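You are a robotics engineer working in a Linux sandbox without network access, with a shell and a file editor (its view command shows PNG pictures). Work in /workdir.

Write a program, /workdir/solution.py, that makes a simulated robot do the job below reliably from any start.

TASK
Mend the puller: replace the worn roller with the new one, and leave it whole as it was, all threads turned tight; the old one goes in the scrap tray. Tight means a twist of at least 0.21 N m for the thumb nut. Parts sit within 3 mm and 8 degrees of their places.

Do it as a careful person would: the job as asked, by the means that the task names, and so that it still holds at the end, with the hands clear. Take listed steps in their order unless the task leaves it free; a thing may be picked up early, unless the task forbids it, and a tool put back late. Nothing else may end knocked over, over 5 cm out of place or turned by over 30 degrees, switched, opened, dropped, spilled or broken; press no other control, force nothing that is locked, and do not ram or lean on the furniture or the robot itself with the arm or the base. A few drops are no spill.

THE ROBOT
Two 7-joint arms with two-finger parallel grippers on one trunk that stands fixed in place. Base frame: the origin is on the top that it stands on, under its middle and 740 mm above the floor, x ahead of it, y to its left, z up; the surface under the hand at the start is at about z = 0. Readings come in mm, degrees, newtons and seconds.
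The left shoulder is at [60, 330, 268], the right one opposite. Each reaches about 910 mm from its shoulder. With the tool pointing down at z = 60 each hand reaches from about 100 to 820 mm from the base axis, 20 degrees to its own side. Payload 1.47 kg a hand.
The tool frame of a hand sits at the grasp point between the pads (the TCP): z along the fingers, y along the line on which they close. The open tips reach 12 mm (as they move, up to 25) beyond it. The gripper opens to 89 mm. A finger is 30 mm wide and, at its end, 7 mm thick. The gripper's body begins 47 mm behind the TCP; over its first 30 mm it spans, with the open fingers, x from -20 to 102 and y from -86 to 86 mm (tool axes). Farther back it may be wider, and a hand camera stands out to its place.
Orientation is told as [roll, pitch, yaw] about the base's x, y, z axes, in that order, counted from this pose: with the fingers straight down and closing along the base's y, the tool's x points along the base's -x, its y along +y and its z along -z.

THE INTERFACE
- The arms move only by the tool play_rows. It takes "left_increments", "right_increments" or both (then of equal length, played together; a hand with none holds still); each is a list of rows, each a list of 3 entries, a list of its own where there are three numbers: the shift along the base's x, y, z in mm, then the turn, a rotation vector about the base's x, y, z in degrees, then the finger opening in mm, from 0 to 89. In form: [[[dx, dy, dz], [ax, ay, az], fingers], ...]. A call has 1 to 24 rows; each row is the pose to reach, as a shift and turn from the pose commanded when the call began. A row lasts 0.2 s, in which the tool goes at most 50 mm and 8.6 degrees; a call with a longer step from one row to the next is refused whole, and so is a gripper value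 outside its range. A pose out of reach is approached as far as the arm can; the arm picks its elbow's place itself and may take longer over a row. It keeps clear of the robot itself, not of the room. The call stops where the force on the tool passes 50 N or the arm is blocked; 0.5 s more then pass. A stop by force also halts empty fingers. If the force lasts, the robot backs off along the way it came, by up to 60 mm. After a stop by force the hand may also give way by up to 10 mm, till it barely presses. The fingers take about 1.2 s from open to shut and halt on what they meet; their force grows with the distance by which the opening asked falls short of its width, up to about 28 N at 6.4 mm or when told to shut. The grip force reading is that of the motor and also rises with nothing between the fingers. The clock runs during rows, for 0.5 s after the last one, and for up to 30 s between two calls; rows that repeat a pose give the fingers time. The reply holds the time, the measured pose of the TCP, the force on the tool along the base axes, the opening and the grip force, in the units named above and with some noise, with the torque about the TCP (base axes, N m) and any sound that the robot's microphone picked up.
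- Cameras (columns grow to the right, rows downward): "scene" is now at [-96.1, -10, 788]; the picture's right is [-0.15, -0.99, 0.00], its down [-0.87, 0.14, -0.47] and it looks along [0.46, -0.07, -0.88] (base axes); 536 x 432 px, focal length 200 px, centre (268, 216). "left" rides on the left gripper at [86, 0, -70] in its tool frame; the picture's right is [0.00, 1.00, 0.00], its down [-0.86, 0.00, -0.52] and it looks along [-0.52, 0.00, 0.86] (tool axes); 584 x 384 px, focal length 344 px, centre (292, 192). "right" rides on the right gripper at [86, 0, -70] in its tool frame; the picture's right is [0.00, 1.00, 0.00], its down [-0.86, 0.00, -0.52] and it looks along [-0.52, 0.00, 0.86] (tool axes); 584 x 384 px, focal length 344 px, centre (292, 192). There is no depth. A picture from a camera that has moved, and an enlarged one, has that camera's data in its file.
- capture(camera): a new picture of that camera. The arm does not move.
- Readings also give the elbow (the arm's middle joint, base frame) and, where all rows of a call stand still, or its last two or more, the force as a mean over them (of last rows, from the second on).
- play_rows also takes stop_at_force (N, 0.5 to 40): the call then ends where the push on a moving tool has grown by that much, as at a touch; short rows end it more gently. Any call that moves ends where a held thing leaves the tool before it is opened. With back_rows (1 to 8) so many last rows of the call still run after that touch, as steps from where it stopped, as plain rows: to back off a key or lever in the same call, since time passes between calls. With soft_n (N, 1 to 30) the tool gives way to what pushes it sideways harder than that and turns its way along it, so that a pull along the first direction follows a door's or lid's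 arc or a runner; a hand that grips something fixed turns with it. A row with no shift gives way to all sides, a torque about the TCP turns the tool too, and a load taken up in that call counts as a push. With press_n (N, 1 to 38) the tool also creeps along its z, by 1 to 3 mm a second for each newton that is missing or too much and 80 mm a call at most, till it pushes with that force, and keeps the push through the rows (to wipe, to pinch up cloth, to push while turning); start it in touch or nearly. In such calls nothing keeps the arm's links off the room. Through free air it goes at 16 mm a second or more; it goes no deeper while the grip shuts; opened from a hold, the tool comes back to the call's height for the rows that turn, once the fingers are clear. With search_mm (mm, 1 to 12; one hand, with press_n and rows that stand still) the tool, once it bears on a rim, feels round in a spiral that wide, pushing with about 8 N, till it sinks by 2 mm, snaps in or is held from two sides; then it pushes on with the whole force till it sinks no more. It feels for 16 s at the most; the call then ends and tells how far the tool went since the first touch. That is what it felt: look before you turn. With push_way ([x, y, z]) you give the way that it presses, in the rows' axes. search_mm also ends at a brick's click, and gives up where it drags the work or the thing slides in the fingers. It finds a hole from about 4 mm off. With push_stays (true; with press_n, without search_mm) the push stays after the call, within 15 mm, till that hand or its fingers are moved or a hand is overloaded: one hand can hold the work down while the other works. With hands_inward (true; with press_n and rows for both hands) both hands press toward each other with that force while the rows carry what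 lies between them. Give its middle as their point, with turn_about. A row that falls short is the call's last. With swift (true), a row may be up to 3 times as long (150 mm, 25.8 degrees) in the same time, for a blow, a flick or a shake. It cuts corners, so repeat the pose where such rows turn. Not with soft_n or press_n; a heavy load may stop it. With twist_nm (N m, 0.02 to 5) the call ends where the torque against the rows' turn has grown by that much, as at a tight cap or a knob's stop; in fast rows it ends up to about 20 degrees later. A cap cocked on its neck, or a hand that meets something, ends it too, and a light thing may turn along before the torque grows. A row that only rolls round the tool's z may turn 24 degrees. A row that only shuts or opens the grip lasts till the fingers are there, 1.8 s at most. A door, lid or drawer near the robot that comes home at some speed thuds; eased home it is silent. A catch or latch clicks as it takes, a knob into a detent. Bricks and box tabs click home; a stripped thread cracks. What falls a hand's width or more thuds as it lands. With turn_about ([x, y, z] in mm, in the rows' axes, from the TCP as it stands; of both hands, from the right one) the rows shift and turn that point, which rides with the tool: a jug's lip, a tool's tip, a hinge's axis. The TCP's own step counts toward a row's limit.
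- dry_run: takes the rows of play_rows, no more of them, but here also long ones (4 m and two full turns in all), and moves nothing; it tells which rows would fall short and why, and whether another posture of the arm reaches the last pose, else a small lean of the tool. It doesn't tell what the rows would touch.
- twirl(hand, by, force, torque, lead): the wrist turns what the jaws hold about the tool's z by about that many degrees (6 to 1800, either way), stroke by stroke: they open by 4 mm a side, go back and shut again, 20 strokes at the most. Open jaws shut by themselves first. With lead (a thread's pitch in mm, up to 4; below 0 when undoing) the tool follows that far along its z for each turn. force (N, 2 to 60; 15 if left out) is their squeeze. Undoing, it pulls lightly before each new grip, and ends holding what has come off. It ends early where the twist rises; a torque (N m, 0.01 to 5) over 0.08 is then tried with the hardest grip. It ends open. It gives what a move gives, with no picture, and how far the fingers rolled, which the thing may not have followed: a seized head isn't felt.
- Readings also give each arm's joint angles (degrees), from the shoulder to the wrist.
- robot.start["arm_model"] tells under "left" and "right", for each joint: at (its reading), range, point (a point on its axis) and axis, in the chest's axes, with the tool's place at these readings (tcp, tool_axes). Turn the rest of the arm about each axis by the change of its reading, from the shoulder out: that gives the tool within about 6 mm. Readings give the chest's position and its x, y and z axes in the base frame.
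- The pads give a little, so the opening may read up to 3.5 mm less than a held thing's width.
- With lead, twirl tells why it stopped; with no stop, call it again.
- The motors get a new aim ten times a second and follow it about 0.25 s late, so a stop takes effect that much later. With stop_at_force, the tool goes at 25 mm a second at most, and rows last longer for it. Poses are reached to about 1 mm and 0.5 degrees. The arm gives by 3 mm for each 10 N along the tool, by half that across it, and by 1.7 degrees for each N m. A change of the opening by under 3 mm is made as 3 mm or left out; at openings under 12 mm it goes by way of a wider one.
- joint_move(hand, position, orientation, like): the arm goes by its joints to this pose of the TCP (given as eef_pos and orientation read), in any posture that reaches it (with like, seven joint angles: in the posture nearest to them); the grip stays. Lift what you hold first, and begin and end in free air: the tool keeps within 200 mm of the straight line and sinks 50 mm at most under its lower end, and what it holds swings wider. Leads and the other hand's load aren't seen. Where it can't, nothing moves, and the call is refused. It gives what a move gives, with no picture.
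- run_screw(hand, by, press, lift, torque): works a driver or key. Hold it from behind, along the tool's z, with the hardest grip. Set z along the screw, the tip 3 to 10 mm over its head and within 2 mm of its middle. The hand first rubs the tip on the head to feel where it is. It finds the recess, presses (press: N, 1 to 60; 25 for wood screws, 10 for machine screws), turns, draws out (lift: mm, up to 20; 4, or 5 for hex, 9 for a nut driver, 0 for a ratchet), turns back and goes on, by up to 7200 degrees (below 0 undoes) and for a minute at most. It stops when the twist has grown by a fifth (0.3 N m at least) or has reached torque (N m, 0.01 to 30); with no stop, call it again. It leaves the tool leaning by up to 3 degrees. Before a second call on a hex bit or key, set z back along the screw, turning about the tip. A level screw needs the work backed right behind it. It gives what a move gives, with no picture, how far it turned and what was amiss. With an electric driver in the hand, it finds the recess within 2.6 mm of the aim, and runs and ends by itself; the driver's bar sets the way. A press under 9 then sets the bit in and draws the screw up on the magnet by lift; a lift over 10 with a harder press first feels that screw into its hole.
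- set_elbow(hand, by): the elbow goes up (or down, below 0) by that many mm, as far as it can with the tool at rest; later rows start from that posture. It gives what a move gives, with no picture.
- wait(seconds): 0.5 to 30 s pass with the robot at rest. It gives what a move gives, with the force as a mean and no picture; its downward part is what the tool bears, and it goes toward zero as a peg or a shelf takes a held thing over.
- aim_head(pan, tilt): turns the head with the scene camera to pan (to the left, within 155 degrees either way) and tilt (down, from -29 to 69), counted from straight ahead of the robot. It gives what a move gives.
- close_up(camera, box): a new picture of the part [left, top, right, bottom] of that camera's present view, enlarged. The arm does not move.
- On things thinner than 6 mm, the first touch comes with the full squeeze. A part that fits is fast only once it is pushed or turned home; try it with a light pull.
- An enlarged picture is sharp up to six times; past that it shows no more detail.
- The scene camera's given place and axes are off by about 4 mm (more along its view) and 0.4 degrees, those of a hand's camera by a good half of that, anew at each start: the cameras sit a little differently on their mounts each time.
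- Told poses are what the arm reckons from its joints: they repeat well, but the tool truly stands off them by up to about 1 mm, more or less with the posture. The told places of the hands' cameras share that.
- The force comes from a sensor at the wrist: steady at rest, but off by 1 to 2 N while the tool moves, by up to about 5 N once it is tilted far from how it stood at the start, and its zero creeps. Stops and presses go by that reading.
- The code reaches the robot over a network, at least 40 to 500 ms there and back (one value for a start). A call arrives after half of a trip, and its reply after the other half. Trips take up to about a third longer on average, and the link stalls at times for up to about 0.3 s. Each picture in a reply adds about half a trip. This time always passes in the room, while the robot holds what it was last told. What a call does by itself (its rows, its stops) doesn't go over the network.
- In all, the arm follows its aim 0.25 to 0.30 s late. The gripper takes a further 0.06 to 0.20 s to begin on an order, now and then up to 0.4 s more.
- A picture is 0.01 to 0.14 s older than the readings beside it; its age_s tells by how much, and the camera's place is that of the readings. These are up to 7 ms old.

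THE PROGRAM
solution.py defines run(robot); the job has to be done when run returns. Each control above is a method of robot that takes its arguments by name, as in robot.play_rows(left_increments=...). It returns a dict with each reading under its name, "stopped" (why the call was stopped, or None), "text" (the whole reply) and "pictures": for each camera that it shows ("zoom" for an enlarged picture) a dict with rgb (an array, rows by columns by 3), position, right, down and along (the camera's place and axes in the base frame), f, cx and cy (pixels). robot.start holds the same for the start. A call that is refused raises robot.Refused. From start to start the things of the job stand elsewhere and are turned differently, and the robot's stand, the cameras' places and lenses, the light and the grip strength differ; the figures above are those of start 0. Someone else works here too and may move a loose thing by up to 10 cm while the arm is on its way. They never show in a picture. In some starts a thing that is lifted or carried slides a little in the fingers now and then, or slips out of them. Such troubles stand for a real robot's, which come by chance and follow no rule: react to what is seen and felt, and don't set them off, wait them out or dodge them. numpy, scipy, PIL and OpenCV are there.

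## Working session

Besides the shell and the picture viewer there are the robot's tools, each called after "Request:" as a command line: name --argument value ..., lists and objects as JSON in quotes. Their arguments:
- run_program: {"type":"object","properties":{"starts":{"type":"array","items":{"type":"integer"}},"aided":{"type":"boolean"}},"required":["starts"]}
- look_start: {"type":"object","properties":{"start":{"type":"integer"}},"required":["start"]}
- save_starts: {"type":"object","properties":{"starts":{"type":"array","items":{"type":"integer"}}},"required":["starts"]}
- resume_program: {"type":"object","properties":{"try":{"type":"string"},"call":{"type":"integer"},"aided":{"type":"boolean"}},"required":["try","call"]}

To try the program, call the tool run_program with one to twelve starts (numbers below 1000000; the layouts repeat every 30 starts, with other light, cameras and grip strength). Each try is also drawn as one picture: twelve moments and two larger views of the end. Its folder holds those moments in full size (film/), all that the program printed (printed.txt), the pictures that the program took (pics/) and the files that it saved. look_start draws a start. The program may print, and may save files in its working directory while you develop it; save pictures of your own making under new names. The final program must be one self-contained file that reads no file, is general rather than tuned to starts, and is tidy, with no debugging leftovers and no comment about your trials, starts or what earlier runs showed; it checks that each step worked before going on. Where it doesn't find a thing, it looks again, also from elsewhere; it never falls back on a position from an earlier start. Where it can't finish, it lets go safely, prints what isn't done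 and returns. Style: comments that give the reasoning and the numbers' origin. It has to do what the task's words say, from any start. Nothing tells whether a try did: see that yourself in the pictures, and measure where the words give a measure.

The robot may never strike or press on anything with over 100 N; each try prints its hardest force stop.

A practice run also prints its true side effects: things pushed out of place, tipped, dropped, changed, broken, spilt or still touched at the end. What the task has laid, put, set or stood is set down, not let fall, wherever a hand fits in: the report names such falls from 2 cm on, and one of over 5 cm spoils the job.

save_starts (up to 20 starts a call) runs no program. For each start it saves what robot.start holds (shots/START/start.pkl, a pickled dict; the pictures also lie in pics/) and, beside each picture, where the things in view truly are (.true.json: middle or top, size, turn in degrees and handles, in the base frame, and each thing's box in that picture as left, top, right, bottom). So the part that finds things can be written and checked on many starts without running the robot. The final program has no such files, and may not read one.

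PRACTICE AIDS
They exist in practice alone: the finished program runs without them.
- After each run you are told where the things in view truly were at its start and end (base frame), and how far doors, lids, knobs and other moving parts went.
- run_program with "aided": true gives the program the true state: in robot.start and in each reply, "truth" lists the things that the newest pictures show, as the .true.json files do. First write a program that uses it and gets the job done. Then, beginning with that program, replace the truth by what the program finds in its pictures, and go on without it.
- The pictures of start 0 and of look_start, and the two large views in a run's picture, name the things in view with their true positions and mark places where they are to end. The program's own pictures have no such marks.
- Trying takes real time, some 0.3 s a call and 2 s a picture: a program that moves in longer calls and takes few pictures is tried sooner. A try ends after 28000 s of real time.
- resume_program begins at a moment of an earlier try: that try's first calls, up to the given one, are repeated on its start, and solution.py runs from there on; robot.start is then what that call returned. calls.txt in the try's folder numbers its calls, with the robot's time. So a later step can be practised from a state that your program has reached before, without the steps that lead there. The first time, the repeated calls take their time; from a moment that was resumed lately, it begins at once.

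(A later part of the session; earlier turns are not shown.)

```bash
cd /workdir; wc -l src/*; cat src/a_head.py src/b_geom.py src/c_parts.py
```

```text
   15 src/a_head.py
   82 src/b_geom.py
  111 src/c_parts.py
  250 src/d_vision.py
  263 src/e_arm.py
  604 src/f_job.py
 1325 total
"""Mend the film puller: nuts off, bridge off, worn roller to the scrap tray, new roller on,
bridge on, nuts on and tight.

Lengths are in mm and angles in degrees, in the base frame unless said otherwise. The robot
stands on the bench, so the bench is z = 0. Only the sizes of the parts are built in; every
place is measured in pictures.
"""
import functools
import itertools
from dataclasses import dataclass

import cv2
import numpy as np
from scipy.spatial.transform import Rotation


# ------------------------------------------------------------------------------ geometry

UP = np.array([0.0, 0.0, 1.0])


def spin(angle):
    """The turn by this angle about the vertical."""
    return Rotation.from_euler("z", angle, degrees=True)


def pitch(angle):
    """The turn by this angle about y, the line on which the fingers close."""
    return Rotation.from_euler("y", angle, degrees=True)


def wrap(angle, period=360.0):
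    """The angle's equivalent that is nearest to zero."""
    return (angle + period / 2) % period - period / 2


def gap(a, b):
    """Distance between two points as seen from above."""
    return float(np.hypot(a[0] - b[0], a[1] - b[1]))


@dataclass
class Pose:
    """A place and a turn. A part's origin is the middle of its top face, z out of that face.

    A hand's origin is the TCP and its turn is the orientation as the robot tells it, so its
    z points up the wrist, its fingers close along y and its camera stands out towards -x.
    """
    at: np.ndarray
    turn: Rotation

    @staticmethod
    def level(x, y, z, yaw=0.0):
        return Pose(np.array([x, y, z], float), spin(yaw))

    @property
    def yaw(self):
        x = self.turn.apply([1, 0, 0])
        return float(np.degrees(np.arctan2(x[1], x[0])))

    @property
    def axis(self):
        return self.turn.apply(UP)

    @property
    def tilt(self):
        return float(np.degrees(np.arccos(np.clip(self.axis[2], -1, 1))))

    def __mul__(self, other):
        return Pose(self.place(other.at), self.turn * other.turn)

    def inverse(self):
        return Pose(-self.turn.inv().apply(self.at), self.turn.inv())

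    def place(self, points):
        return self.turn.apply(points) + self.at

    def raised(self, by):
        return Pose(self.at + by * UP, self.turn)

    def at_height(self, z):
        return self.raised(z - self.at[2])

    def back(self, by):
        """Drawn back along its own z."""
        return Pose(self.at + by * self.axis, self.turn)

    def spun(self, angle):
        """Turned about its own z."""
        return Pose(self.at, self.turn * spin(angle))

    def nudged(self, step):
        """Shifted by step[:3] and turned by the rotation vector step[3:], in base axes."""
        return Pose(self.at + step[:3], Rotation.from_rotvec(step[3:], degrees=True) * self.turn)


ORIGIN = Pose.level(0, 0, 0)

# ------------------------------------------------------------------------------ the parts
# Sizes are measured in enlarged pictures. An outline is an array of edge samples, each a point
# and the edge's direction there, in the part's own frame.

STUD_X, SHAFT_X = 72.0, 23.0        # along the bridge, from its middle
BRIDGE_TOP, ROLLER_TOP, NUT_TOP = 94.0, 82.0, 110.0     # heights in the whole puller
TRAY_FLOOR = 4.0
PITCH = 1.25                        # M8, right-handed


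def arc(radius, z=0.0, x=0.0, count=32, start=0.0, sweep=360.0):
    a = np.radians(start + sweep * (np.arange(count) + 0.5) / count)
    c, s, one = np.cos(a), np.sin(a), np.ones(count)
    return np.c_[x + radius * c, radius * s, z * one, -s, c, 0 * one]


def line(a, b, count):
    a, b = np.array(a, float), np.array(b, float)
    share = np.linspace(0.1, 0.9, count)[:, None]       # corners are blurred: keep off them
    return np.c_[a + share * (b - a), np.tile((b - a) / np.linalg.norm(b - a), (count, 1))]


def polygon(corners, spacing):
    sides = zip(corners, np.roll(corners, -1, 0))
    return np.vstack([line(a, b, max(3, int(np.linalg.norm(b - a) / spacing))) for a, b in sides])


def rectangle(length, width, z=0.0):
    return np.array([[x * length / 2, y * width / 2, z]
                     for x, y in ((1, 1), (-1, 1), (-1, -1), (1, -1))])


def drum(radius, height):
    """Points round both ends of a cylinder."""
    return np.vstack([arc(radius, z, count=18)[:, :3] for z in (0, -height)])


@dataclass(eq=False)
class Shape:
    colour: str
    face: np.ndarray        # outline of the top face
    body: np.ndarray        # points whose hull is the part
    symmetry: float         # it looks the same after this turn; 0 for a round part
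    upright = ORIGIN

    def outline(self, eye):
        return self.face

    def turned_like(self, pose, other):
        """Of the poses that look the same as this one, that with the yaw nearest to the other's."""
        turn = wrap(other.yaw - pose.yaw)
        return pose.spun(turn - wrap(turn, self.symmetry) if self.symmetry else turn)

    def forms(self):
        """The ways in which it can rest on the bench."""
        return [self, Lying(self)] if self in (NUT, ROLLER) else [self]

    @property
    def height(self):
        return -self.body[:, 2].min()

    @property
    def width(self):
        return np.ptp(self.body[:, 1])

    @property
    def radius(self):
        return np.hypot(self.body[:, 0], self.body[:, 1]).max()


class Lying(Shape):
    """A round part on its side. The origin is over its middle, x runs along its axis, and the
    end at -x counts as the top face, since both ends are alike."""

    def __init__(self, shape):
        self.shape = shape
        self.upright = Pose(np.array([-shape.height / 2, 0, -shape.radius]), pitch(-90))
        super().__init__(shape.colour, None, self.upright.place(shape.body), 180)

    def outline(self, eye):
        """What shows of both rims from there, and the two lines where the side turns away."""
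        x, y, z = self.upright.inverse().place(eye)
        radius, length = self.shape.radius, self.shape.height
        half = np.degrees(np.arccos(radius / max(np.hypot(x, y), radius)))
        start = np.degrees(np.arctan2(y, x)) - half
        nearer = 0 if z > -length / 2 else -length
        edges = [arc(radius, end, 0, 16, start, 2 * half) for end in (0, -length)]
        edges.append(arc(radius, nearer, 0, 16, start + 2 * half, 360 - 2 * half))
        for angle in (start, start + 2 * half):
            rim = spin(angle).apply([radius, 0, 0])
            edges.append(line(rim, rim - length * UP, 16))
        edges = np.vstack(edges)
        return np.c_[self.upright.place(edges[:, :3]), self.upright.turn.apply(edges[:, 3:])]


NUT = Shape("brass", np.vstack([arc(14.3, count=40), arc(4.15, count=24)]), drum(15, 16), 0)
ROLLER = Shape("red", np.vstack([arc(21.4), arc(12.0, count=40),
                                 polygon(arc(6.9, count=6, start=-30)[:, :3], 1.1)]),
               drum(22, 60), 60)
BAR = np.vstack([polygon(rectangle(172, 30), 4)] +
                [arc(5.45, x=x, count=24) for x in (-SHAFT_X, SHAFT_X)])
BRIDGE = Shape("blue", np.vstack([BAR] + [arc(4.6, x=x, count=24) for x in (-STUD_X, STUD_X)]),
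               np.vstack([rectangle(172, 30, z) for z in (0, -10)]), 180)
# The whole puller from above: the nuts stand on the bridge and hide its ends.
PULLER = Shape("blue", np.vstack([BAR[np.abs(BAR[:, 0]) < 50]] +
                                 [NUT.face + [x, 0, 16, 0, 0, 0] for x in (-STUD_X, STUD_X)]),
               np.vstack([rectangle(110, 30, z) for z in (0, -10)]), 180)
TRAY = Shape("brass", polygon(rectangle(150, 120), 5),
             np.vstack([rectangle(144, 114, z) for z in (0, -40)]), 180)
```

```bash
cd /workdir; cat src/d_vision.py src/e_arm.py
```

```text
# ------------------------------------------------------------------------------ seeing

# Hue from and to (degrees) and least saturation; the bench's saturation stays under 0.25.
COLOURS = {"blue": (195, 235, 0.40), "brass": (32, 66, 0.40), "red": (-15, 24, 0.33)}
# How far a fit may leave its guess (standard deviations of shift and turn); 0 holds it fixed.
STANDING = np.array([20, 20, 0, 0, 0, 20.0])
SLIDING = np.array([5, 1, 5, 0, 10, 10.0])              # between the pads
BENCH = np.array([[-100, -600], [780, 600]])            # the corners of what the arms reach
MOUNT_ERROR = np.array([3, 3, 3, 0.3, 0.3, 0.3])        # as told for the hand cameras
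# A hand camera's told place and axes in the hand's frame.
CAMERA = Pose(np.array([-86, 0, 70.4]), Rotation.from_euler("xz", [148.85, 90], degrees=True))


class View:
    """A picture and its camera; mount corrects the camera by a shift and turn in its own axes."""

    def __init__(self, picture, mount=np.zeros(6)):
        self.picture, self.mount = picture, mount
        self.rgb = np.ascontiguousarray(picture["rgb"], np.uint8)
        axes = np.array([picture[key] for key in ("right", "down", "along")], float)
        self.eye = np.array(picture["position"], float) + mount[:3] @ axes
        self.axes = Rotation.from_rotvec(mount[3:], degrees=True).as_matrix() @ axes
        self.f = picture["f"]
        self.centre = np.array([picture["cx"], picture["cy"]]) - 0.5    # pixel middles are whole
        self.size = np.array(self.rgb.shape[1::-1])

    @property
    def hand(self):
        """The pose of the hand that carries this camera. Unlike the arm's reading, which strays
        by up to 1.5 mm with the posture, it is rigid with the picture."""
        axes = np.array([self.picture[key] for key in ("right", "down", "along")], float)
        told = Pose(np.array(self.picture["position"], float), Rotation.from_matrix(axes.T))
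        return told * CAMERA.inverse()

    def project(self, points):
        local = (np.asarray(points, float) - self.eye) @ self.axes.T
        return local[..., :2] / np.maximum(local[..., 2:], 1.0) * self.f + self.centre

    def at_height(self, pixel, z):
        ray = np.append((np.asarray(pixel) - self.centre) / self.f, 1.0) @ self.axes
        return self.eye + ray * (z - self.eye[2]) / min(ray[2], -1e-3)

    def scale(self, points):
        """Pixels to the millimetre at these points."""
        return self.f / np.maximum((points - self.eye) @ self.axes[2], 1.0)

    def shows(self, pixels):
        return np.all((pixels > 2) & (pixels < self.size - 3), axis=-1)

    def sample(self, pixels, blur=0.7):
        image = cv2.GaussianBlur(self.rgb.astype(np.float32), (0, 0), blur)
        return cv2.remap(image, pixels.astype(np.float32), None, cv2.INTER_LINEAR,
                         borderMode=cv2.BORDER_REPLICATE)

    def mask(self, colour):
        low, high, saturation = COLOURS[colour]
        h, s, v = cv2.split(cv2.cvtColor(self.rgb.astype(np.float32) / 255, cv2.COLOR_RGB2HSV))
        return ((h - low) % 360 < high - low) & (s > saturation) & (v > 0.13)

    def cover(self, points):
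        """The pixels inside the hull of these points."""
        inside = np.zeros(self.rgb.shape[:2], np.uint8)
        pixels = np.clip(self.project(points), -5000, 5000).astype(np.int32)
        return cv2.fillConvexPoly(inside, cv2.convexHull(pixels), 1) > 0

    def share(self, shape, pose):
        """How much of the part's silhouette has its colour."""
        inside = self.cover(pose.place(shape.body))
        return self.mask(shape.colour)[inside].sum() / max(inside.sum(), 1)


def find_edges(view, outline, pose, reach):
    """Looks across each edge sample, up to reach mm, for the picture's nearest strong edge.

    Gives the edges' pixels, the directions of search and whether an edge was found.
    """
    points = pose.place(outline[:, :3])
    pixels = view.project(points)
    along = view.project(points + 0.1 * pose.turn.apply(outline[:, 3:])) - pixels
    along /= np.linalg.norm(along, axis=1, keepdims=True) + 1e-9
    across = along[:, ::-1] * [1, -1]
    span = np.maximum(reach * view.scale(points), 2.0)
    ticks = np.linspace(-1, 1, 41)
    path = pixels[:, None] + (span[:, None] * ticks)[..., None] * across[:, None]
    blur = max(0.7, np.median(span) / 12)
    profile = view.sample(path, blur)
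    slope = np.linalg.norm(profile[:, 2:] - profile[:, :-2], axis=2) * 10 / span[:, None]
    peak = (slope[:, 1:-1] >= slope[:, :-2]) & (slope[:, 1:-1] > slope[:, 2:])
    # The root keeps a faint edge in the right place ahead of a strong one farther off.
    best = np.argmax(peak * np.sqrt(slope[:, 1:-1]) * np.exp(-1.5 * ticks[2:-2] ** 2), axis=1)
    rows = np.arange(len(best))
    before, top, after = (slope[rows, best + k] for k in range(3))
    between = np.clip(0.5 * (after - before) / np.maximum(2 * top - before - after, 1e-6), -1, 1)
    offset = span * (ticks[best + 2] + between / 20)
    pixels += offset[:, None] * across
    # An edge of something else runs askew, so the picture changes along the outline as well.
    ends = view.sample(pixels[:, None] + [[-0.5], [0.5]] * along[:, None], blur)
    askew = np.linalg.norm(ends[:, 1] - ends[:, 0], axis=1) > 0.5 * top
    found = peak[rows, best] & (top > 3.0) & ~askew         # grain gives slopes up to 2
    return pixels, across, found & view.shows(pixels)


def fit(views, shape, guess, freedom, mount_freedom=np.zeros(6), reaches=(3, 2, 1.2, 0.8, 0.8)):
    """Moves the part (and, if let, the camera's mount) till its outline lies on the edges seen.

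    Gives the pose, the mount and the share of the outline in view that met an edge.
    """
    sigma = np.r_[freedom, mount_freedom]
    free = np.flatnonzero(sigma)
    state = np.zeros(12)

    def scene(state):
        return (guess * ORIGIN.nudged(state[:6]),
                [View(view.picture, view.mount + state[6:]) for view in views])

    def misfit(state):
        pose, moved = scene(state)
        return np.concatenate([
            ((view.project(pose.place(outline[:, :3])) - pixels) * across).sum(1)
            for view, outline, (pixels, across, _) in zip(moved, outlines, edges)])

    for reach in reaches:
        pose, moved = scene(state)
        outlines = [shape.outline(pose.inverse().place(view.eye)) for view in moved]
        edges = [find_edges(view, outline, pose, reach) for view, outline in zip(moved, outlines)]
        found = np.concatenate([edge[2] for edge in edges])
        slack = np.concatenate([
            np.maximum(0.25 * reach * view.scale(pose.place(outline[:, :3])), 0.5)
            for view, outline in zip(moved, outlines)])
        for _ in range(3):
            miss = misfit(state) / slack
            slopes = np.stack([(misfit(state + 0.01 * np.eye(12)[k]) / slack - miss) / 0.01
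                               for k in free], 1)
            weight = found / (1 + miss ** 2) ** 2       # stray edges count for little
            normal = (slopes.T * weight) @ slopes + np.diag(sigma[free] ** -2.0)
            state[free] -= np.linalg.solve(normal, slopes.T @ (weight * miss)
                                           + state[free] / sigma[free] ** 2)
    pose, moved = scene(state)
    shown = np.concatenate([view.shows(edge[0]) for view, edge in zip(moved, edges)])
    met = found & (np.abs(misfit(state)) < 2 * slack)
    # A part that is mostly out of the picture must not pass on the rest.
    return pose, moved[0].mount, met.sum() / max(shown.sum(), 0.6 * len(shown))


def propose(view, shape, near, reach, count=6):
    """Likely poses of a part whose face lies in the plane of near, within reach of it.

    The picture is redrawn square-on to that plane, where the outline has one size throughout,
    and the directions of its edges are matched; glare and colour cast leave those alone.
    """
    step = max(shape.radius / 50, reach / 150, 0.7)
    eye = near.inverse().place(view.eye)
    templates = []
    for yaw in np.arange(0, shape.symmetry or 1, np.degrees(2.5 * step / shape.radius)):
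        outline = shape.outline(spin(-yaw).apply(eye))
        # Edges off the plane are drawn where the camera sees them against it.
        starts, ends = (spin(yaw).apply(outline[:, :3] + k * outline[:, 3:]) - eye for k in (0, 0.1))
        starts, ends = (eye[:2] - p[:, :2] * eye[2] / p[:, 2:] for p in (starts, ends))
        along = (ends - starts) @ [1, 1j]
        templates.append((yaw, np.round(starts / step).astype(int), -np.exp(2j * np.angle(along))))
    rim = max(np.abs(cells).max() for _, cells, _ in templates)
    half = int(reach / step) + rim
    x, y = np.meshgrid(*[np.arange(-half, half + 1) * step] * 2)
    pixels = view.project(near.place(np.c_[x.ravel(), y.ravel(), np.zeros(x.size)]))
    pixels = pixels.reshape(*x.shape, 2)
    image = view.sample(pixels, max(0.7, 0.5 * step * view.scale(near.at)))
    slope = (cv2.Sobel(image, -1, 1, 0) + 1j * cv2.Sobel(image, -1, 0, 1)) / 8
    doubled = (slope ** 2).sum(2)       # the doubled angle is the same for both signs of an edge
    doubled *= view.shows(pixels) / (np.abs(doubled) + 6.0 ** 2)
    directions = cv2.GaussianBlur(np.dstack([doubled.real, doubled.imag]).astype(np.float32),
                                  (0, 0), 0.8)
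    scores = []
    for _, cells, wanted in templates:
        template = np.zeros((2 * rim + 1, 2 * rim + 1, 2), np.float32)
        np.add.at(template, (cells[:, 1] + rim, cells[:, 0] + rim), np.c_[wanted.real, wanted.imag])
        scores.append(cv2.matchTemplate(directions, template, cv2.TM_CCORR))
    score, turn = np.max(scores, 0), np.argmax(scores, 0)
    poses = []
    for _ in range(count):
        v, u = np.unravel_index(np.argmax(score), score.shape)
        place = (np.array([u, v]) - (half - rim)) * step
        poses.append(near * Pose.level(*place, 0, templates[turn[v, u]][0]))
        cv2.circle(score, (int(u), int(v)), int(10 / step) + 1, -1, -1)
    return poses


def recognise(view, forms, near, reach, accept):
    """The part's form and pose, or None; near is a pose of the first form.

    True parts meet 0.8 of their outline or more, other things under half.
    """
    for form in forms:
        for guess in propose(view, form, near.raised(form.height - forms[0].height), reach):
            # Glare can bleach a top face, all but its rim; a curved side keeps most of its colour.
            if view.share(form, guess) > (0.2 if isinstance(form, Lying) else 0.03):
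                pose, _, quality = fit([view], form, guess, STANDING)
                if quality > 0.65 and accept(view, form, pose):
                    return form, pose
    return None


def patches(view, shape, top):
    """Places on the bench that show the part's colour, the likeliest in size first."""
    mask = cv2.dilate(view.mask(shape.colour).astype(np.uint8), np.ones((3, 3)))    # joins rims
    _, _, stats, middles = cv2.connectedComponentsWithStats(mask)
    found = []
    for area, middle in zip(stats[1:, cv2.CC_STAT_AREA], middles[1:]):
        at = view.at_height(middle, top - shape.height / 2)
        if area > 12 and BENCH[0, 0] < at[0] < BENCH[1, 0] and abs(at[1]) < BENCH[1, 1]:
            pose = Pose.level(at[0], at[1], top)
            ratio = area / max(view.cover(pose.place(shape.body)).sum(), 1)
            if 0.12 < ratio < 5:
                found.append((abs(np.log(ratio)), pose))
    return [pose for _, pose in sorted(found, key=lambda entry: entry[0])]


def redness(view, roller, depth):
    """How much is red of the roller's side that faces the camera, this far under its top."""
    eye = roller.inverse().place(view.eye)
    facing = np.degrees(np.arctan2(eye[1], eye[0]))
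    pixels = view.project(roller.place(arc(22, -depth, start=facing - 50, sweep=100)[:, :3]))
    u, v = np.clip(np.round(pixels).astype(int), 0, view.size - 1).T
    return view.mask("red")[v, u].mean()


def find_leaflet(view):
    """The middle of the leaflet's foot, with y pointing behind it; None if there is none.

    Paper is warmer in tint than the bench. Drawn onto the bench's plane, the leaflet's patch
    has the foot as its nearest long side.
    """
    step = 3.0
    x, y = np.meshgrid(np.arange(0, 900, step), np.arange(-600, 600, step))
    image = view.sample(view.project(np.dstack([x, y, 0 * x]))) + 1
    bench = np.median(image[(x > 100) & (x < 450) & (np.abs(y) < 350)], 0)
    r, g, b = np.moveaxis(image / bench, 2, 0)
    paper = (r > 1.07 * g) & (g > 0.95) & (np.abs(b / g - 1) < 0.18)
    _, labels, stats, middles = cv2.connectedComponentsWithStats(paper.astype(np.uint8))
    area = stats[:, cv2.CC_STAT_AREA] * step ** 2 * (middles[:, 0] * step > 400)    # not an arm
    area[0] = 0
    if area.max() < 150 ** 2:
        return None
    inside = labels == np.argmax(area)
    hull = cv2.convexHull(np.c_[x[inside], y[inside]].astype(np.float32))
    corners = cv2.approxPolyDP(hull, 12, True)[:, 0]
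    sides = [(a, b) for a, b in zip(corners, np.roll(corners, -1, 0)) if gap(a, b) > 150]
    a, b = sorted(min(sides, key=lambda side: side[0][0] + side[1][0]), key=lambda p: -p[1])
    return Pose.level(*(a + b) / 2, 0, np.degrees(np.arctan2(*(b - a)[::-1])))



# ------------------------------------------------------------------------------ moving

CLEAR = 122.0       # a carried part's underside passes 12 mm over the puller
HOVER = 180.0       # the TCP's height for a look round; the whole puller is then in the picture
PARKED = 330.0      # over the leaflet's top
TIPS = 25.0         # the fingers reach this far beyond the TCP
TOUCH = 4.0         # N; twice the force reading's error in motion
GIVE = 0.15         # mm a newton, by which the arm yields across the tool


class Failure(Exception):
    """A step cannot be done."""


class Dropped(Exception):
    """The part that is the argument is not in the fingers, where it should be."""


@dataclass
class Grip:
    part: "Part"
    form: Shape             # in which it is to be set down
    held: Pose              # the pose of that form in the hand's frame
    width: float            # between the fingers

    @property
    def opening(self):
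        return self.width + 20


class Arm:
    """One arm. Rows count from the commanded pose, so that is kept here as the aim."""

    def __init__(self, robot, side):
        self.robot, self.side = robot, side
        self.sign = 1 if side == "left" else -1
        self.reply = robot.start
        self.shoulder = np.add(self.reply["chest position"],
                               self.reply["arm_model"][side]["point"][0])
        self.aim = self.pose
        self.opening = 89.0
        self.load = None            # the grip on what it holds
        self.parked = None          # the shoulder's swivel while it is parked
        self.mount = np.zeros(6)    # the camera's error

    def read(self, name):
        return np.array(self.reply[f"{self.side}_{name}"], float)

    @property
    def pose(self):
        return Pose(self.read("eef_pos"),
                    Rotation.from_euler("xyz", self.read("orientation"), degrees=True))

    def polar(self, at):
        x, y = at[:2] - self.shoulder[:2]
        return np.hypot(x, y), np.degrees(np.arctan2(y, x))

    def wrist(self, pose):
        """The hand's yaw from the line out of the shoulder. The last joint is in the middle of
        its range at 180 and cannot pass through 0."""
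        return (pose.yaw - self.polar(pose.at)[1]) % 360

    def hand_at(self, at, wrist):
        return Pose.level(*at, self.polar(at)[1] + wrist)

    def along(self, pose):
        """The hand's pose there with the fingers closing across its x, the easier way round."""
        hands = [Pose.level(*pose.at, pose.yaw + turn) for turn in (0, 180)]
        return min(hands, key=lambda hand: abs(self.wrist(hand) - 180))

    def route(self, start, goal):
        """Poses a row apart on a nearly straight line that keeps off the arm's own foot, turning
        the way that the wrist can. A load goes at 100 mm a second, so that it does not fly far
        if it slips."""
        def coordinates(pose, wrist):
            lean = (spin(-pose.yaw) * pose.turn).as_rotvec(degrees=True)
            return np.r_[pose.at, self.polar(pose.at)[1], wrist, lean]

        def trace(count):
            poses = []
            for *at, bearing, wrist, a, b, c in np.linspace(first, last, count + 1):
                radius = max(gap(at, self.shoulder), nearest)
                x, y, _ = self.shoulder + spin(bearing).apply([radius, 0, 0])
                lean = ORIGIN.nudged([0, 0, 0, a, b, c])
                poses.append(Pose.level(x, y, at[2], bearing + wrist) * lean)
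            return poses

        joint = 180 + self.sign * self.read("joint angles")[6]
        first = coordinates(start, joint + wrap(self.wrist(start) - joint))
        last = coordinates(goal, self.wrist(goal))
        nearest = min(gap(start.at, self.shoulder), gap(goal.at, self.shoulder), 300)
        trial = trace(20)
        strides = [a.inverse() * b for a, b in zip(trial, trial[1:])]
        rows = max(max(np.linalg.norm(stride.at) / (20 if self.load else 35),
                       np.degrees(stride.turn.magnitude()) / 7.5) for stride in strides)
        return trace(int(20 * rows) + 1)[1:]

    def steps(self, poses):
        """The poses as shifts and rotation vectors from the aim, running on past half a turn."""
        steps, last = [], np.zeros(3)
        for pose in poses:
            turn = (pose.turn * self.aim.turn.inv()).as_rotvec(degrees=True)
            if np.linalg.norm(turn - last) > 180:
                turn *= 1 - 360 / np.linalg.norm(turn)
            steps.append(np.r_[pose.at - self.aim.at, turn])
            last = turn
        return steps

    def rows(self, steps):
        return {f"{self.side}_increments":
                [[step[:3].tolist(), step[3:].tolist(), float(self.opening)] for step in steps]}

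    def play(self, steps, **options):
        """Plays the steps (shift and rotation vector each) and tells why they stopped, if so."""
        self.reply = self.robot.play_rows(**self.rows(steps), **options)
        self.aim, self.parked = self.aim.nudged(steps[-1]), None
        if self.reply["stopped"] or np.linalg.norm(self.aim.at - self.pose.at) > 5:
            self.aim = self.pose
        if self.load and not self.holds(self.load):
            part, self.load = self.load.part, None
            raise Dropped(part)
        return self.reply["stopped"]

    def holds(self, grip):
        return -6 < self.read("grip_width") - grip.width < 3    # the pads give up to 3.5 mm

    def reaches(self, goals):
        """Whether the arm can go through these poses in turn."""
        routes = [self.route(a, b) for a, b in zip([self.aim] + goals, goals)]
        stride = sum(map(len, routes)) // (24 - len(routes)) + 1
        poses = [pose for route in routes for pose in route[::-stride][::-1]]
        try:
            return "fall short" not in self.robot.dry_run(**self.rows(self.steps(poses)))["text"]
        except self.robot.Refused:
            return False

    def go(self, *goals):
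        """A move through free air."""
        for goal in goals:
            poses = self.route(self.aim, goal)
            for first in range(0, len(poses), 24):
                stopped = self.play(self.steps(poses[first:first + 24]))
                if stopped:
                    raise Failure(f"the {self.side} arm was {stopped}")
                miss = self.steps(poses[first:first + 24][-1:])[0] - self.steps([self.pose])[0]
                if np.linalg.norm(miss) > 5:
                    self.aim = self.pose
                    raise Failure(f"the {self.side} arm does not reach {goal.at.round()}")
            # Each move lands 0.3 mm off at random, so readings only nudge the aim.
            self.aim = self.aim.nudged(0.3 * self.steps([self.pose])[0])

    def rise(self, z=HOVER):
        if self.aim.at[2] < z - 2:
            self.go(self.aim.at_height(z))

    def park(self, swivel=0.0):
        """Out to the side and out of the head camera's way.

        The upper arm stands upright there, so the first joint can turn on by the swivel while
        the third turns back. That swings the shoulder's housing away from the other arm's work.
        """
        place = self.hand_at(self.shoulder * [1, 1, 0] + spin(70 * self.sign).apply([440, 0, PARKED]),
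                             180)
        if self.parked is None:
            self.rise(PARKED)
            self.go(place)
        if self.parked != swivel:
            self.reply = self.robot.joint_move(
                hand=self.side, position=place.at.tolist(), orientation=[0, 0, place.yaw],
                like=[-70 - swivel, 0, swivel, 100, 0, 80, 0])
            self.aim, self.parked = place, swivel

    def feel(self, way, slow=0.0):
        """Moves by this shift, the last slow mm at 5 mm a second; tells whether it touched."""
        length = np.linalg.norm(way)
        fast = max(length - slow, 0)
        marks = np.r_[np.linspace(0, fast, int(np.ceil(fast / 45)) + 1)[1:],
                      np.linspace(fast, length, min(int(np.ceil(length - fast)), 18) + 1)[1:]]
        steps = [np.r_[way * mark / length, 0, 0, 0] for mark in marks]
        return bool(steps and self.play(steps, stop_at_force=TOUCH))

    def give_way(self):
        """Follows a push from the side, such as a pin's on a part that slides along it."""
        self.play([np.r_[GIVE * self.read("contact_force")[:2], 0, 0, 0, 0]])

    def sink(self, goal, slow=0.0, beyond=0.0, way=-UP):
        """Goes along the way as far as the goal, and feels on for beyond mm; tells how far
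        short of the goal the hand was held up.

        A stop may be only a chamfer pushing the part aside, so the hand gives way and goes on
        for as long as it gains.
        """
        left = (goal.at - self.pose.at) @ way
        while True:
            touched = self.feel(way * ((goal.at - self.aim.at) @ way + beyond), slow + beyond)
            before, left = left, (goal.at - self.pose.at) @ way
            if not touched or left < 1 or before - left < 0.7:
                return left
            self.give_way()

    def roll(self, angle, rise=0.0, **options):
        """Turns the hand about the vertical, at the 24 degrees a row that pure rolls may take."""
        count = int(abs(angle) / 23.9) + 1
        return self.play([np.array([0, 0, rise, 0, 0, angle]) * (k + 1) / count
                          for k in range(count)], **options)

    def fingers(self, opening):
        self.load = None
        if opening != self.opening:
            self.opening = opening
            self.play([np.zeros(6)])

    def grip(self, grip):
        """Shuts the fingers; opens them again if they meet something else or nothing."""
        self.fingers(0.0)
        if self.holds(grip):
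            self.load = grip
        else:
            self.fingers(grip.opening)
        return self.load is not None

    def let_go(self):
        self.fingers(self.load.opening)
        self.rise()

    def view(self):
        return View(self.robot.capture(camera=self.side)["pictures"][self.side], self.mount)


def enlarge(robot, camera, view, pose, radius):
    """A close-up of the part of the camera's whole view that shows this much round the pose."""
    pixels = view.project(pose.place(rectangle(2 * radius, 2 * radius)))
    middle = (pixels.min(0) + pixels.max(0)) / 2
    half = view.size / 2 * np.clip((np.ptp(pixels, axis=0) / view.size).max(), 1 / 6, 1)
    middle = np.clip(middle, half, view.size - half)
    box = [int(round(value)) for value in (*(middle - half), *(middle + half))]
    return View(robot.close_up(camera=camera, box=box)["pictures"]["zoom"], view.mount)


def above(hand):
    """The hand drawn back along its fingers to the height for a look round."""
    return hand.back((HOVER - hand.at[2]) / hand.axis[2])


@functools.cache
def hand_points(opening):
    """Points that fill the finger tips, their links, the camera's bracket and the wrist."""
    boxes = [((-15, 15), opening / 2 + 12, (-TIPS, 5)), ((-20, 20), opening / 2 + 41, (5, 47)),
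             ((-102, 20), 45, (47, 110)), ((-45, 45), 45, (110, 230))]
    return np.array([point for x, half, z in boxes for point in itertools.product(
        *[np.linspace(a, b, int((b - a) / 20) + 2) for a, b in (x, (-half, half), z)])])


def clearance(points, pillars):
    """The least distance between the points and the upright pillars (x, y, radius, top), up to
    100 mm; below zero where they meet."""
    near = pillars[np.all(np.abs(pillars[:, :2] - points[:, :2].mean(0))
                          < np.ptp(points[:, :2], axis=0) + pillars[:, 2:3] + 100, axis=1)]
    x, y, z = points.T[..., None]
    beside = np.hypot(x - near[:, 0], y - near[:, 1]) - near[:, 2]
    return np.maximum(beside, z - near[:, 3]).min(initial=100)
```

```bash
cd /workdir; sed -n 1,330p src/f_job.py
```

```text
# ------------------------------------------------------------------------------ the job

TRIES = 6
STROKE, STROKE_FROM = 230.0, 65.0       # the wrist's sweep for a nut keeps 40 degrees off its stops
STROKE_RISE = PITCH * STROKE / 360
THREAD = 7.0                            # a nut rests this far over its seat where its thread starts
PIN_TOPS = {NUT: 108.0, BRIDGE: 108.0, ROLLER: 92.0}    # of the studs and the shaft
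# The nuts need 0.21 N m. One that was turned to a reading of 0.3 holds 0.25, and the fingers
# slip from about 0.4 on; the second figure is for a weak grip.
TORQUES = (0.36, 0.36, 0.29, 0.29)
# What to try where a part is held up: its holes have 1 mm of play, the roller's hexagon 7 degrees.
SHIFTS = [np.r_[point, 0, 0, 0] for radius in (1, 2) for point in arc(radius, count=6)[:, :3]]
TWISTS = [np.r_[0, 0, 0, 0, 0, sign * angle] for angle in range(5, 31, 5) for sign in (1, -1)]


@dataclass(eq=False)
class Part:
    name: str
    shape: Shape
    depth: float = 0        # of a grip's middle under the top face
    seat: Pose = None       # its place in the puller's frame
    scrap: bool = False     # then it need not be stood up if it has fallen over
    pose: Pose = None       # where it was last seen loose; None in the puller or in a hand
    form: Shape = None      # how it rests there: its shape, or that lying on its side

    def grasp(self, pose, form, turn=0.0, lean=0.0):
        """The hand's pose and the grip, with the hand turned and leant by so much on the part.

        The tips go 12 mm past the grip's middle, or till 2 mm over what the part rests on.
        """
        turned, floor = pose.spun(turn), pose.at[2] - form.height
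        width, depth = self.shape.width, self.depth
        if form is self.shape:
            pose = turned
        elif turn % 180:                        # by its ends
            width, depth = self.shape.height, form.height / 2
        elif lean > 0 or self.scrap:
            pose, depth = turned, form.height / 2
        else:                                   # from over its top end, which can stand it up
            pose, form = turned * form.upright, self.shape
        middle = Pose(pose.back(-depth).at, turned.turn * pitch(lean))
        room = middle.at[2] - floor - 2 - 15 * abs(np.sin(np.radians(lean)))    # 15: half a finger
        hand = middle.back(TIPS - min(12, room / np.cos(np.radians(lean))))
        return hand, Grip(self, form, hand.inverse() * pose, width)

    def pillars(self):
        """A fence round the part's footprint."""
        halves = np.abs(self.form.body[:, :2]).max(0) - 6
        xs, ys = (np.linspace(-half, half, int(half / 7) + 2) for half in halves)
        return [(*self.pose.place([x, y, 0])[:2], 9, self.pose.at[2])
                for x in xs for y in ys if abs(x) == xs[-1] or abs(y) == ys[-1]]


class Job:
    def __init__(self, robot):
        self.robot = robot
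        self.arms = [Arm(robot, "left"), Arm(robot, "right")]
        self.main = None            # the arm on the tray's side works at the puller
        self.puller = self.leaflet = None
        self.head_mount = np.zeros(6)
        self.nuts = [Part("thumb nut", NUT, 8, Pose.level(x, 0, NUT_TOP - BRIDGE_TOP))
                     for x in (STUD_X, -STUD_X)]
        self.bridge = Part("bridge", BRIDGE, 5, ORIGIN)
        seat = Pose.level(SHAFT_X, 0, ROLLER_TOP - BRIDGE_TOP)
        self.worn = Part("worn roller", ROLLER, 20, seat, scrap=True)
        self.new = Part("new roller", ROLLER, 20, seat)
        self.tray = Part("scrap tray", TRAY)
        self.parts = self.nuts + [self.bridge, self.worn, self.new, self.tray]

    # ---- finding things

    def overview(self):
        """The head camera's whole view and a close-up of the bench, with the arms out of it."""
        for arm in self.arms:
            arm.park(arm.parked or 0)
        self.robot.aim_head(pan=0, tilt=62)     # looks at the middle of the bench
        whole = View(self.robot.capture(camera="scene")["pictures"]["scene"], self.head_mount)
        return whole, enlarge(self.robot, "scene", whole, Pose.level(400, 0, 0), 430)

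    def on_leaflet(self, at):
        """Whether a thing seen there would be only one of the leaflet's drawings."""
        if self.leaflet is None:
            return False
        along, behind, _ = self.leaflet.inverse().place(at)
        return behind > 10 and abs(along) < 210 + 0.25 * behind

    def could_be(self, part):
        """A test that tells this part from those that look like it."""
        twins = [other.pose.at if other.pose else (self.puller * other.seat).at
                 for other in self.parts if other is not part and other.shape is part.shape
                 and (other.pose or self.puller and part.shape is NUT)]

        def accept(view, form, pose):
            if self.on_leaflet(pose.at) or any(gap(pose.at, twin) < 25 for twin in twins):
                return False
            roller = pose * form.upright
            if part.shape is ROLLER and gap(roller.inverse().place(view.eye), ORIGIN.at) > 60:
                return (redness(view, roller, 30) < 0.5) == (part is self.worn)  # the black band
            return True
        return accept

    def spot(self, views, forms, top, accept):
        """Looks closely at each patch of the part's colour in the head camera's views."""
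        whole, bench = views
        for view in (bench, whole):
            for near in [p for p in patches(view, forms[0], top) if not self.on_leaflet(p.at)][:5]:
                close = enlarge(self.robot, "scene", whole, near, forms[0].radius + 60)
                found = recognise(close, forms, near, 45, accept)
                if found:
                    return found
        return None

    def scan(self, forms, top, accept):
        """Goes over the bench with the hand cameras, for what the head camera cannot see."""
        for y, x in itertools.product((-80, -240, -400, 80, 240, 400), (200, 340)):
            arm = self.arms[0 if y > 0 else 1]
            hand = arm.hand_at(np.array([x, y, PARKED]), 180)
            if self.use(arm).reaches([hand]):
                arm.rise(PARKED)
                arm.go(hand)
                view = arm.view()
                for near in patches(view, forms[0], top)[:5]:
                    found = recognise(view, forms, near, 45, accept)
                    if found:
                        return found
        return None

    def find(self, name, views, *wanted):
        found = self.spot(views or self.overview(), *wanted) or self.scan(*wanted)
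        if found is None:
            raise Failure(f"the {name} is not to be found")
        return found

    def search(self, part, views=None):
        """Finds a loose part anywhere on the bench."""
        part.form, part.pose = self.find(part.name, views, part.shape.forms, part.shape.height,
                                         self.could_be(part))

    def look(self, arm, part, reach):
        """Finds a loose part anew with the hand camera, near where it was; tells whether it did."""
        view = arm.view()
        found = recognise(view, part.shape.forms, part.pose.at_height(part.shape.height), reach,
                          self.could_be(part))
        if found:
            part.form, pose = found
            if part.form is ROLLER:     # the bore's corners need more pixels
                pose = fit([enlarge(self.robot, arm.side, view, pose, 30)], ROLLER, pose, STANDING)[0]
            part.pose = part.form.turned_like(pose, part.pose)
        return found is not None

    def height_on_pins(self, view, part):
        """How far the part stands over its seat in the puller; None if it is not there."""
        seat = self.puller * part.seat
        freedom = np.array([0.3, 0.3, 5, 0, 0, 10.0])
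        fits = [fit([view], part.shape, seat.raised(height), freedom) for height in range(0, 25, 4)]
        pose, _, quality = max(fits, key=lambda result: result[2])
        return pose.at[2] - seat.at[2] if quality > 0.65 else None

    def inspect(self, part):
        """Looks down at the part's seat, and tells its height there as above."""
        arm = self.main
        self.travel(arm, arm.along((self.puller * part.seat).at_height(HOVER)))
        return self.height_on_pins(arm.view(), part)

    def survey(self):
        """Finds everything roughly from the head, then the puller exactly from the hand."""
        views = self.overview()
        self.leaflet = find_leaflet(views[1])
        _, rough = self.find("puller", views, [PULLER], BRIDGE_TOP, lambda *_: True)
        self.search(self.tray, views)
        self.search(self.new, views)
        self.main = min(self.arms, key=lambda arm: gap(arm.shoulder, self.tray.pose.at))
        self.puller = rough
        self.calibrate(self.main)
        # The head camera is up to 12 mm off at the bench; the puller tells by how much.
        error = self.puller.at - rough.at
        self.head_mount[:3] += views[0].axes @ error
        for pose in (self.leaflet, self.tray.pose, self.new.pose):
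            if pose:
                pose.at = pose.at + error

    def calibrate(self, arm):
        """Fits the puller and the camera's mount together, from three sides.

        The mount's error turns with the hand and the puller does not, which tells them apart.
        The puller's x is made to point at the worn roller, the red one of the two.
        """
        middle = arm.along(self.puller.at_height(HOVER + 10))
        views, poses = [], []
        for turn in (-90, 0, 90):
            way = self.way(arm, middle.spun(turn))
            if arm.reaches(way):
                arm.go(*way)
                views.append(arm.view())
                pose = propose(views[-1], PULLER, self.puller, 30, 1)[0]
                poses.append(fit(views[-1:], PULLER, pose, STANDING)[0])
        if len(views) > 1:
            guess = Pose((poses[0].at + poses[-1].at) / 2, poses[0].turn)
            puller, mount, quality = fit(views, PULLER, guess, STANDING, MOUNT_ERROR,
                                         (6, 5, 4, 3, 2, 1.2, 0.8, 0.8))
        if len(views) < 2 or quality < 0.8:
            raise Failure("the puller cannot be measured")
        arm.mount = mount
        self.puller = max((puller, puller.spun(180)), key=lambda end: sum(
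            redness(view, end * self.worn.seat, depth) for view in views for depth in (5, 50)))

    # ---- room for the hand

    def use(self, arm):
        for other in self.arms:
            if other is not arm:
                other.park(100)
            elif arm.parked:
                arm.park(0)
        return arm

    def pillars(self, but=None):
        """What stands on the bench, as upright cylinders (x, y, radius, top)."""
        rows = [(0, 0, 70, 130)] + [(*arm.shoulder[:2], 70, 130) for arm in self.arms]
        for x in range(-112, 113, 16):      # the puller: its tabs, base plate and upper works
            at = self.puller.place([x, 0, 0])[:2]
            rows.append((*at, 44 if abs(x) < 90 else 18, 15))
            if abs(x) < 85:
                rows.append((*at, 23 if abs(x) < 40 else 16, NUT_TOP))
        if self.leaflet:                    # 420 wide, 265 high, leaning back by 1 in 2
            rows += [(*self.leaflet.place([x, z / 2, 0])[:2], 15, z + 30)
                     for x in range(-210, 211, 30) for z in range(0, 265, 40)]
        for part in self.parts:
            if part.pose and part is not but:
                rows += part.pillars()
        return np.array(rows, float)

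    def way(self, arm, goal):
        """Up, across and down to the goal; no higher than the leaflet asks for."""
        points, pillars = hand_points(self.use(arm).opening), self.pillars()
        for z in np.arange(goal.at[2], max(PARKED, goal.at[2]) + 40, 40):
            start, end = arm.aim.at_height(max(arm.aim.at[2], z)), goal.at_height(z)
            if all(clearance(pose.place(points), pillars) > 0 for pose in arm.route(start, end)):
                break
        return [start] * bool(z > arm.aim.at[2] + 2) + [end] * bool(z > goal.at[2]) + [goal]

    def travel(self, arm, goal):
        arm.go(*self.way(arm, goal))

    def free_places(self, arm):
        """Poses of the hand that set its load on open bench near the puller, the best first."""
        grip, pillars, points = arm.load, self.pillars(), hand_points(arm.load.opening)
        footprint = np.vstack([grip.form.body * [k, k, 0] for k in (0.25, 0.65, 1)])
        places = []
        for x, y, wrist in itertools.product(range(100, 500, 20), range(-480, 481, 20),
                                             (135, 180, 225)):
            foot = arm.hand_at(np.array([x, y, 0.0]), wrist)
            if all(gap(foot.at, other.shoulder) > 260 for other in self.arms) \
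                    and all(gap(foot.at, user.shoulder) < 620 for user in (arm, self.main)) \
                    and gap(foot.at, self.puller.at) < 330 and not self.on_leaflet(foot.at):
                berth = clearance(foot.place(footprint), pillars)
                places.append((min(berth, 55) - 0.05 * gap(foot.at, self.puller.at), foot))
        # The hand cannot lie flatter than 65 degrees; the part settles the rest by itself.
        rest = Pose(grip.form.height * UP, pitch(min(0, 65 - grip.held.tilt)))
        hand = rest * grip.held.inverse()
        hand = hand.raised(-min(hand.place(points)[:, 2].min(), rest.place(grip.form.body)[:, 2].min()))
        hands = [(score + min(clearance((foot * hand).place(points), pillars), 25), foot * hand)
                 for score, foot in sorted(places, key=lambda place: -place[0])[:240]]
        return [hand for _, hand in sorted(hands, key=lambda entry: -entry[0])[::3]]

    def is_final(self, arm, grip):
        """Whether this grip can take the part straight to where it belongs."""
        return arm is self.main and grip.held.tilt < 1 \
            and (grip.form is grip.part.shape or grip.part.scrap)

    def best_grasp(self, part, failed):
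        """An arm, a turn and a lean for a grip on the loose part, with room and within reach."""
        pillars, options = self.pillars(part), []
        step = 90 if part.form is not part.shape else part.shape.symmetry or 30
        for choice in itertools.product(self.arms, range(0, 360, step), (0, 15, -15, 30, -30, 45)):
            arm, turn, lean = choice
            hand, grip = part.grasp(part.pose, part.form, turn, lean)
            room = clearance(hand.place(hand_points(grip.opening)), pillars)
            strain = abs(arm.wrist(hand) - 180)
            if strain < 150 and room > -6:      # the model has that to spare
                score = min(room, 15) - strain / 30 - grip.held.tilt / 5 + 5 * (arm is self.main) \
                    + 15 * self.is_final(arm, grip) + 30 * (grip.form is not part.form) \
                    - 20 * failed.count(choice)
                options.append((score, choice, hand))
        for _, choice, hand in sorted(options, key=lambda option: -option[0]):
            if choice[0].reaches(self.way(choice[0], above(hand)) + [hand]):
                return choice
        raise Failure(f"no hand can get at the {part.name}")

    # ---- picking up and putting down

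    def pick(self, part):
        """Grips a loose part and gives the arm that holds it."""
        failed = []
        for _ in range(2 * TRIES):
            arm, turn, lean = self.best_grasp(part, failed)
            if self.approach(arm, part, turn, lean):
                hand, grip = part.grasp(part.pose, part.form, turn, lean)
                if arm.sink(hand, 5, way=-hand.axis) < 3 and arm.grip(grip):
                    part.pose = None
                    return arm
                failed.append((arm, turn, lean))
        raise Failure(f"the {part.name} cannot be picked up")

    def approach(self, arm, part, turn, lean):
        """Brings the open fingers to 50 mm from the grip; tells whether the part is still there.

        Someone may shift the part meanwhile, so it is looked at from above and again from close.
        """
        form = part.form
        hand, grip = part.grasp(part.pose, form, turn, lean)
        self.travel(arm, above(hand))
        arm.fingers(grip.opening)
        for far in (True, False):
            before = part.pose
            if not self.look(arm, part, 130 if far else 20):
                if far:
                    self.search(part)
                return False
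            if part.form is not form or gap(part.pose.at, before.at) > 15 \
                    or abs(wrap(part.pose.yaw - before.yaw)) > 12:
                return False
            distance = (arm.aim.at - hand.at) @ hand.axis
            hand, _ = part.grasp(part.pose, form, turn, lean)
            arm.go(hand.back(distance))
            if far and arm.sink(hand.back(50), way=-hand.axis) > 2:
                return False
        return True
```

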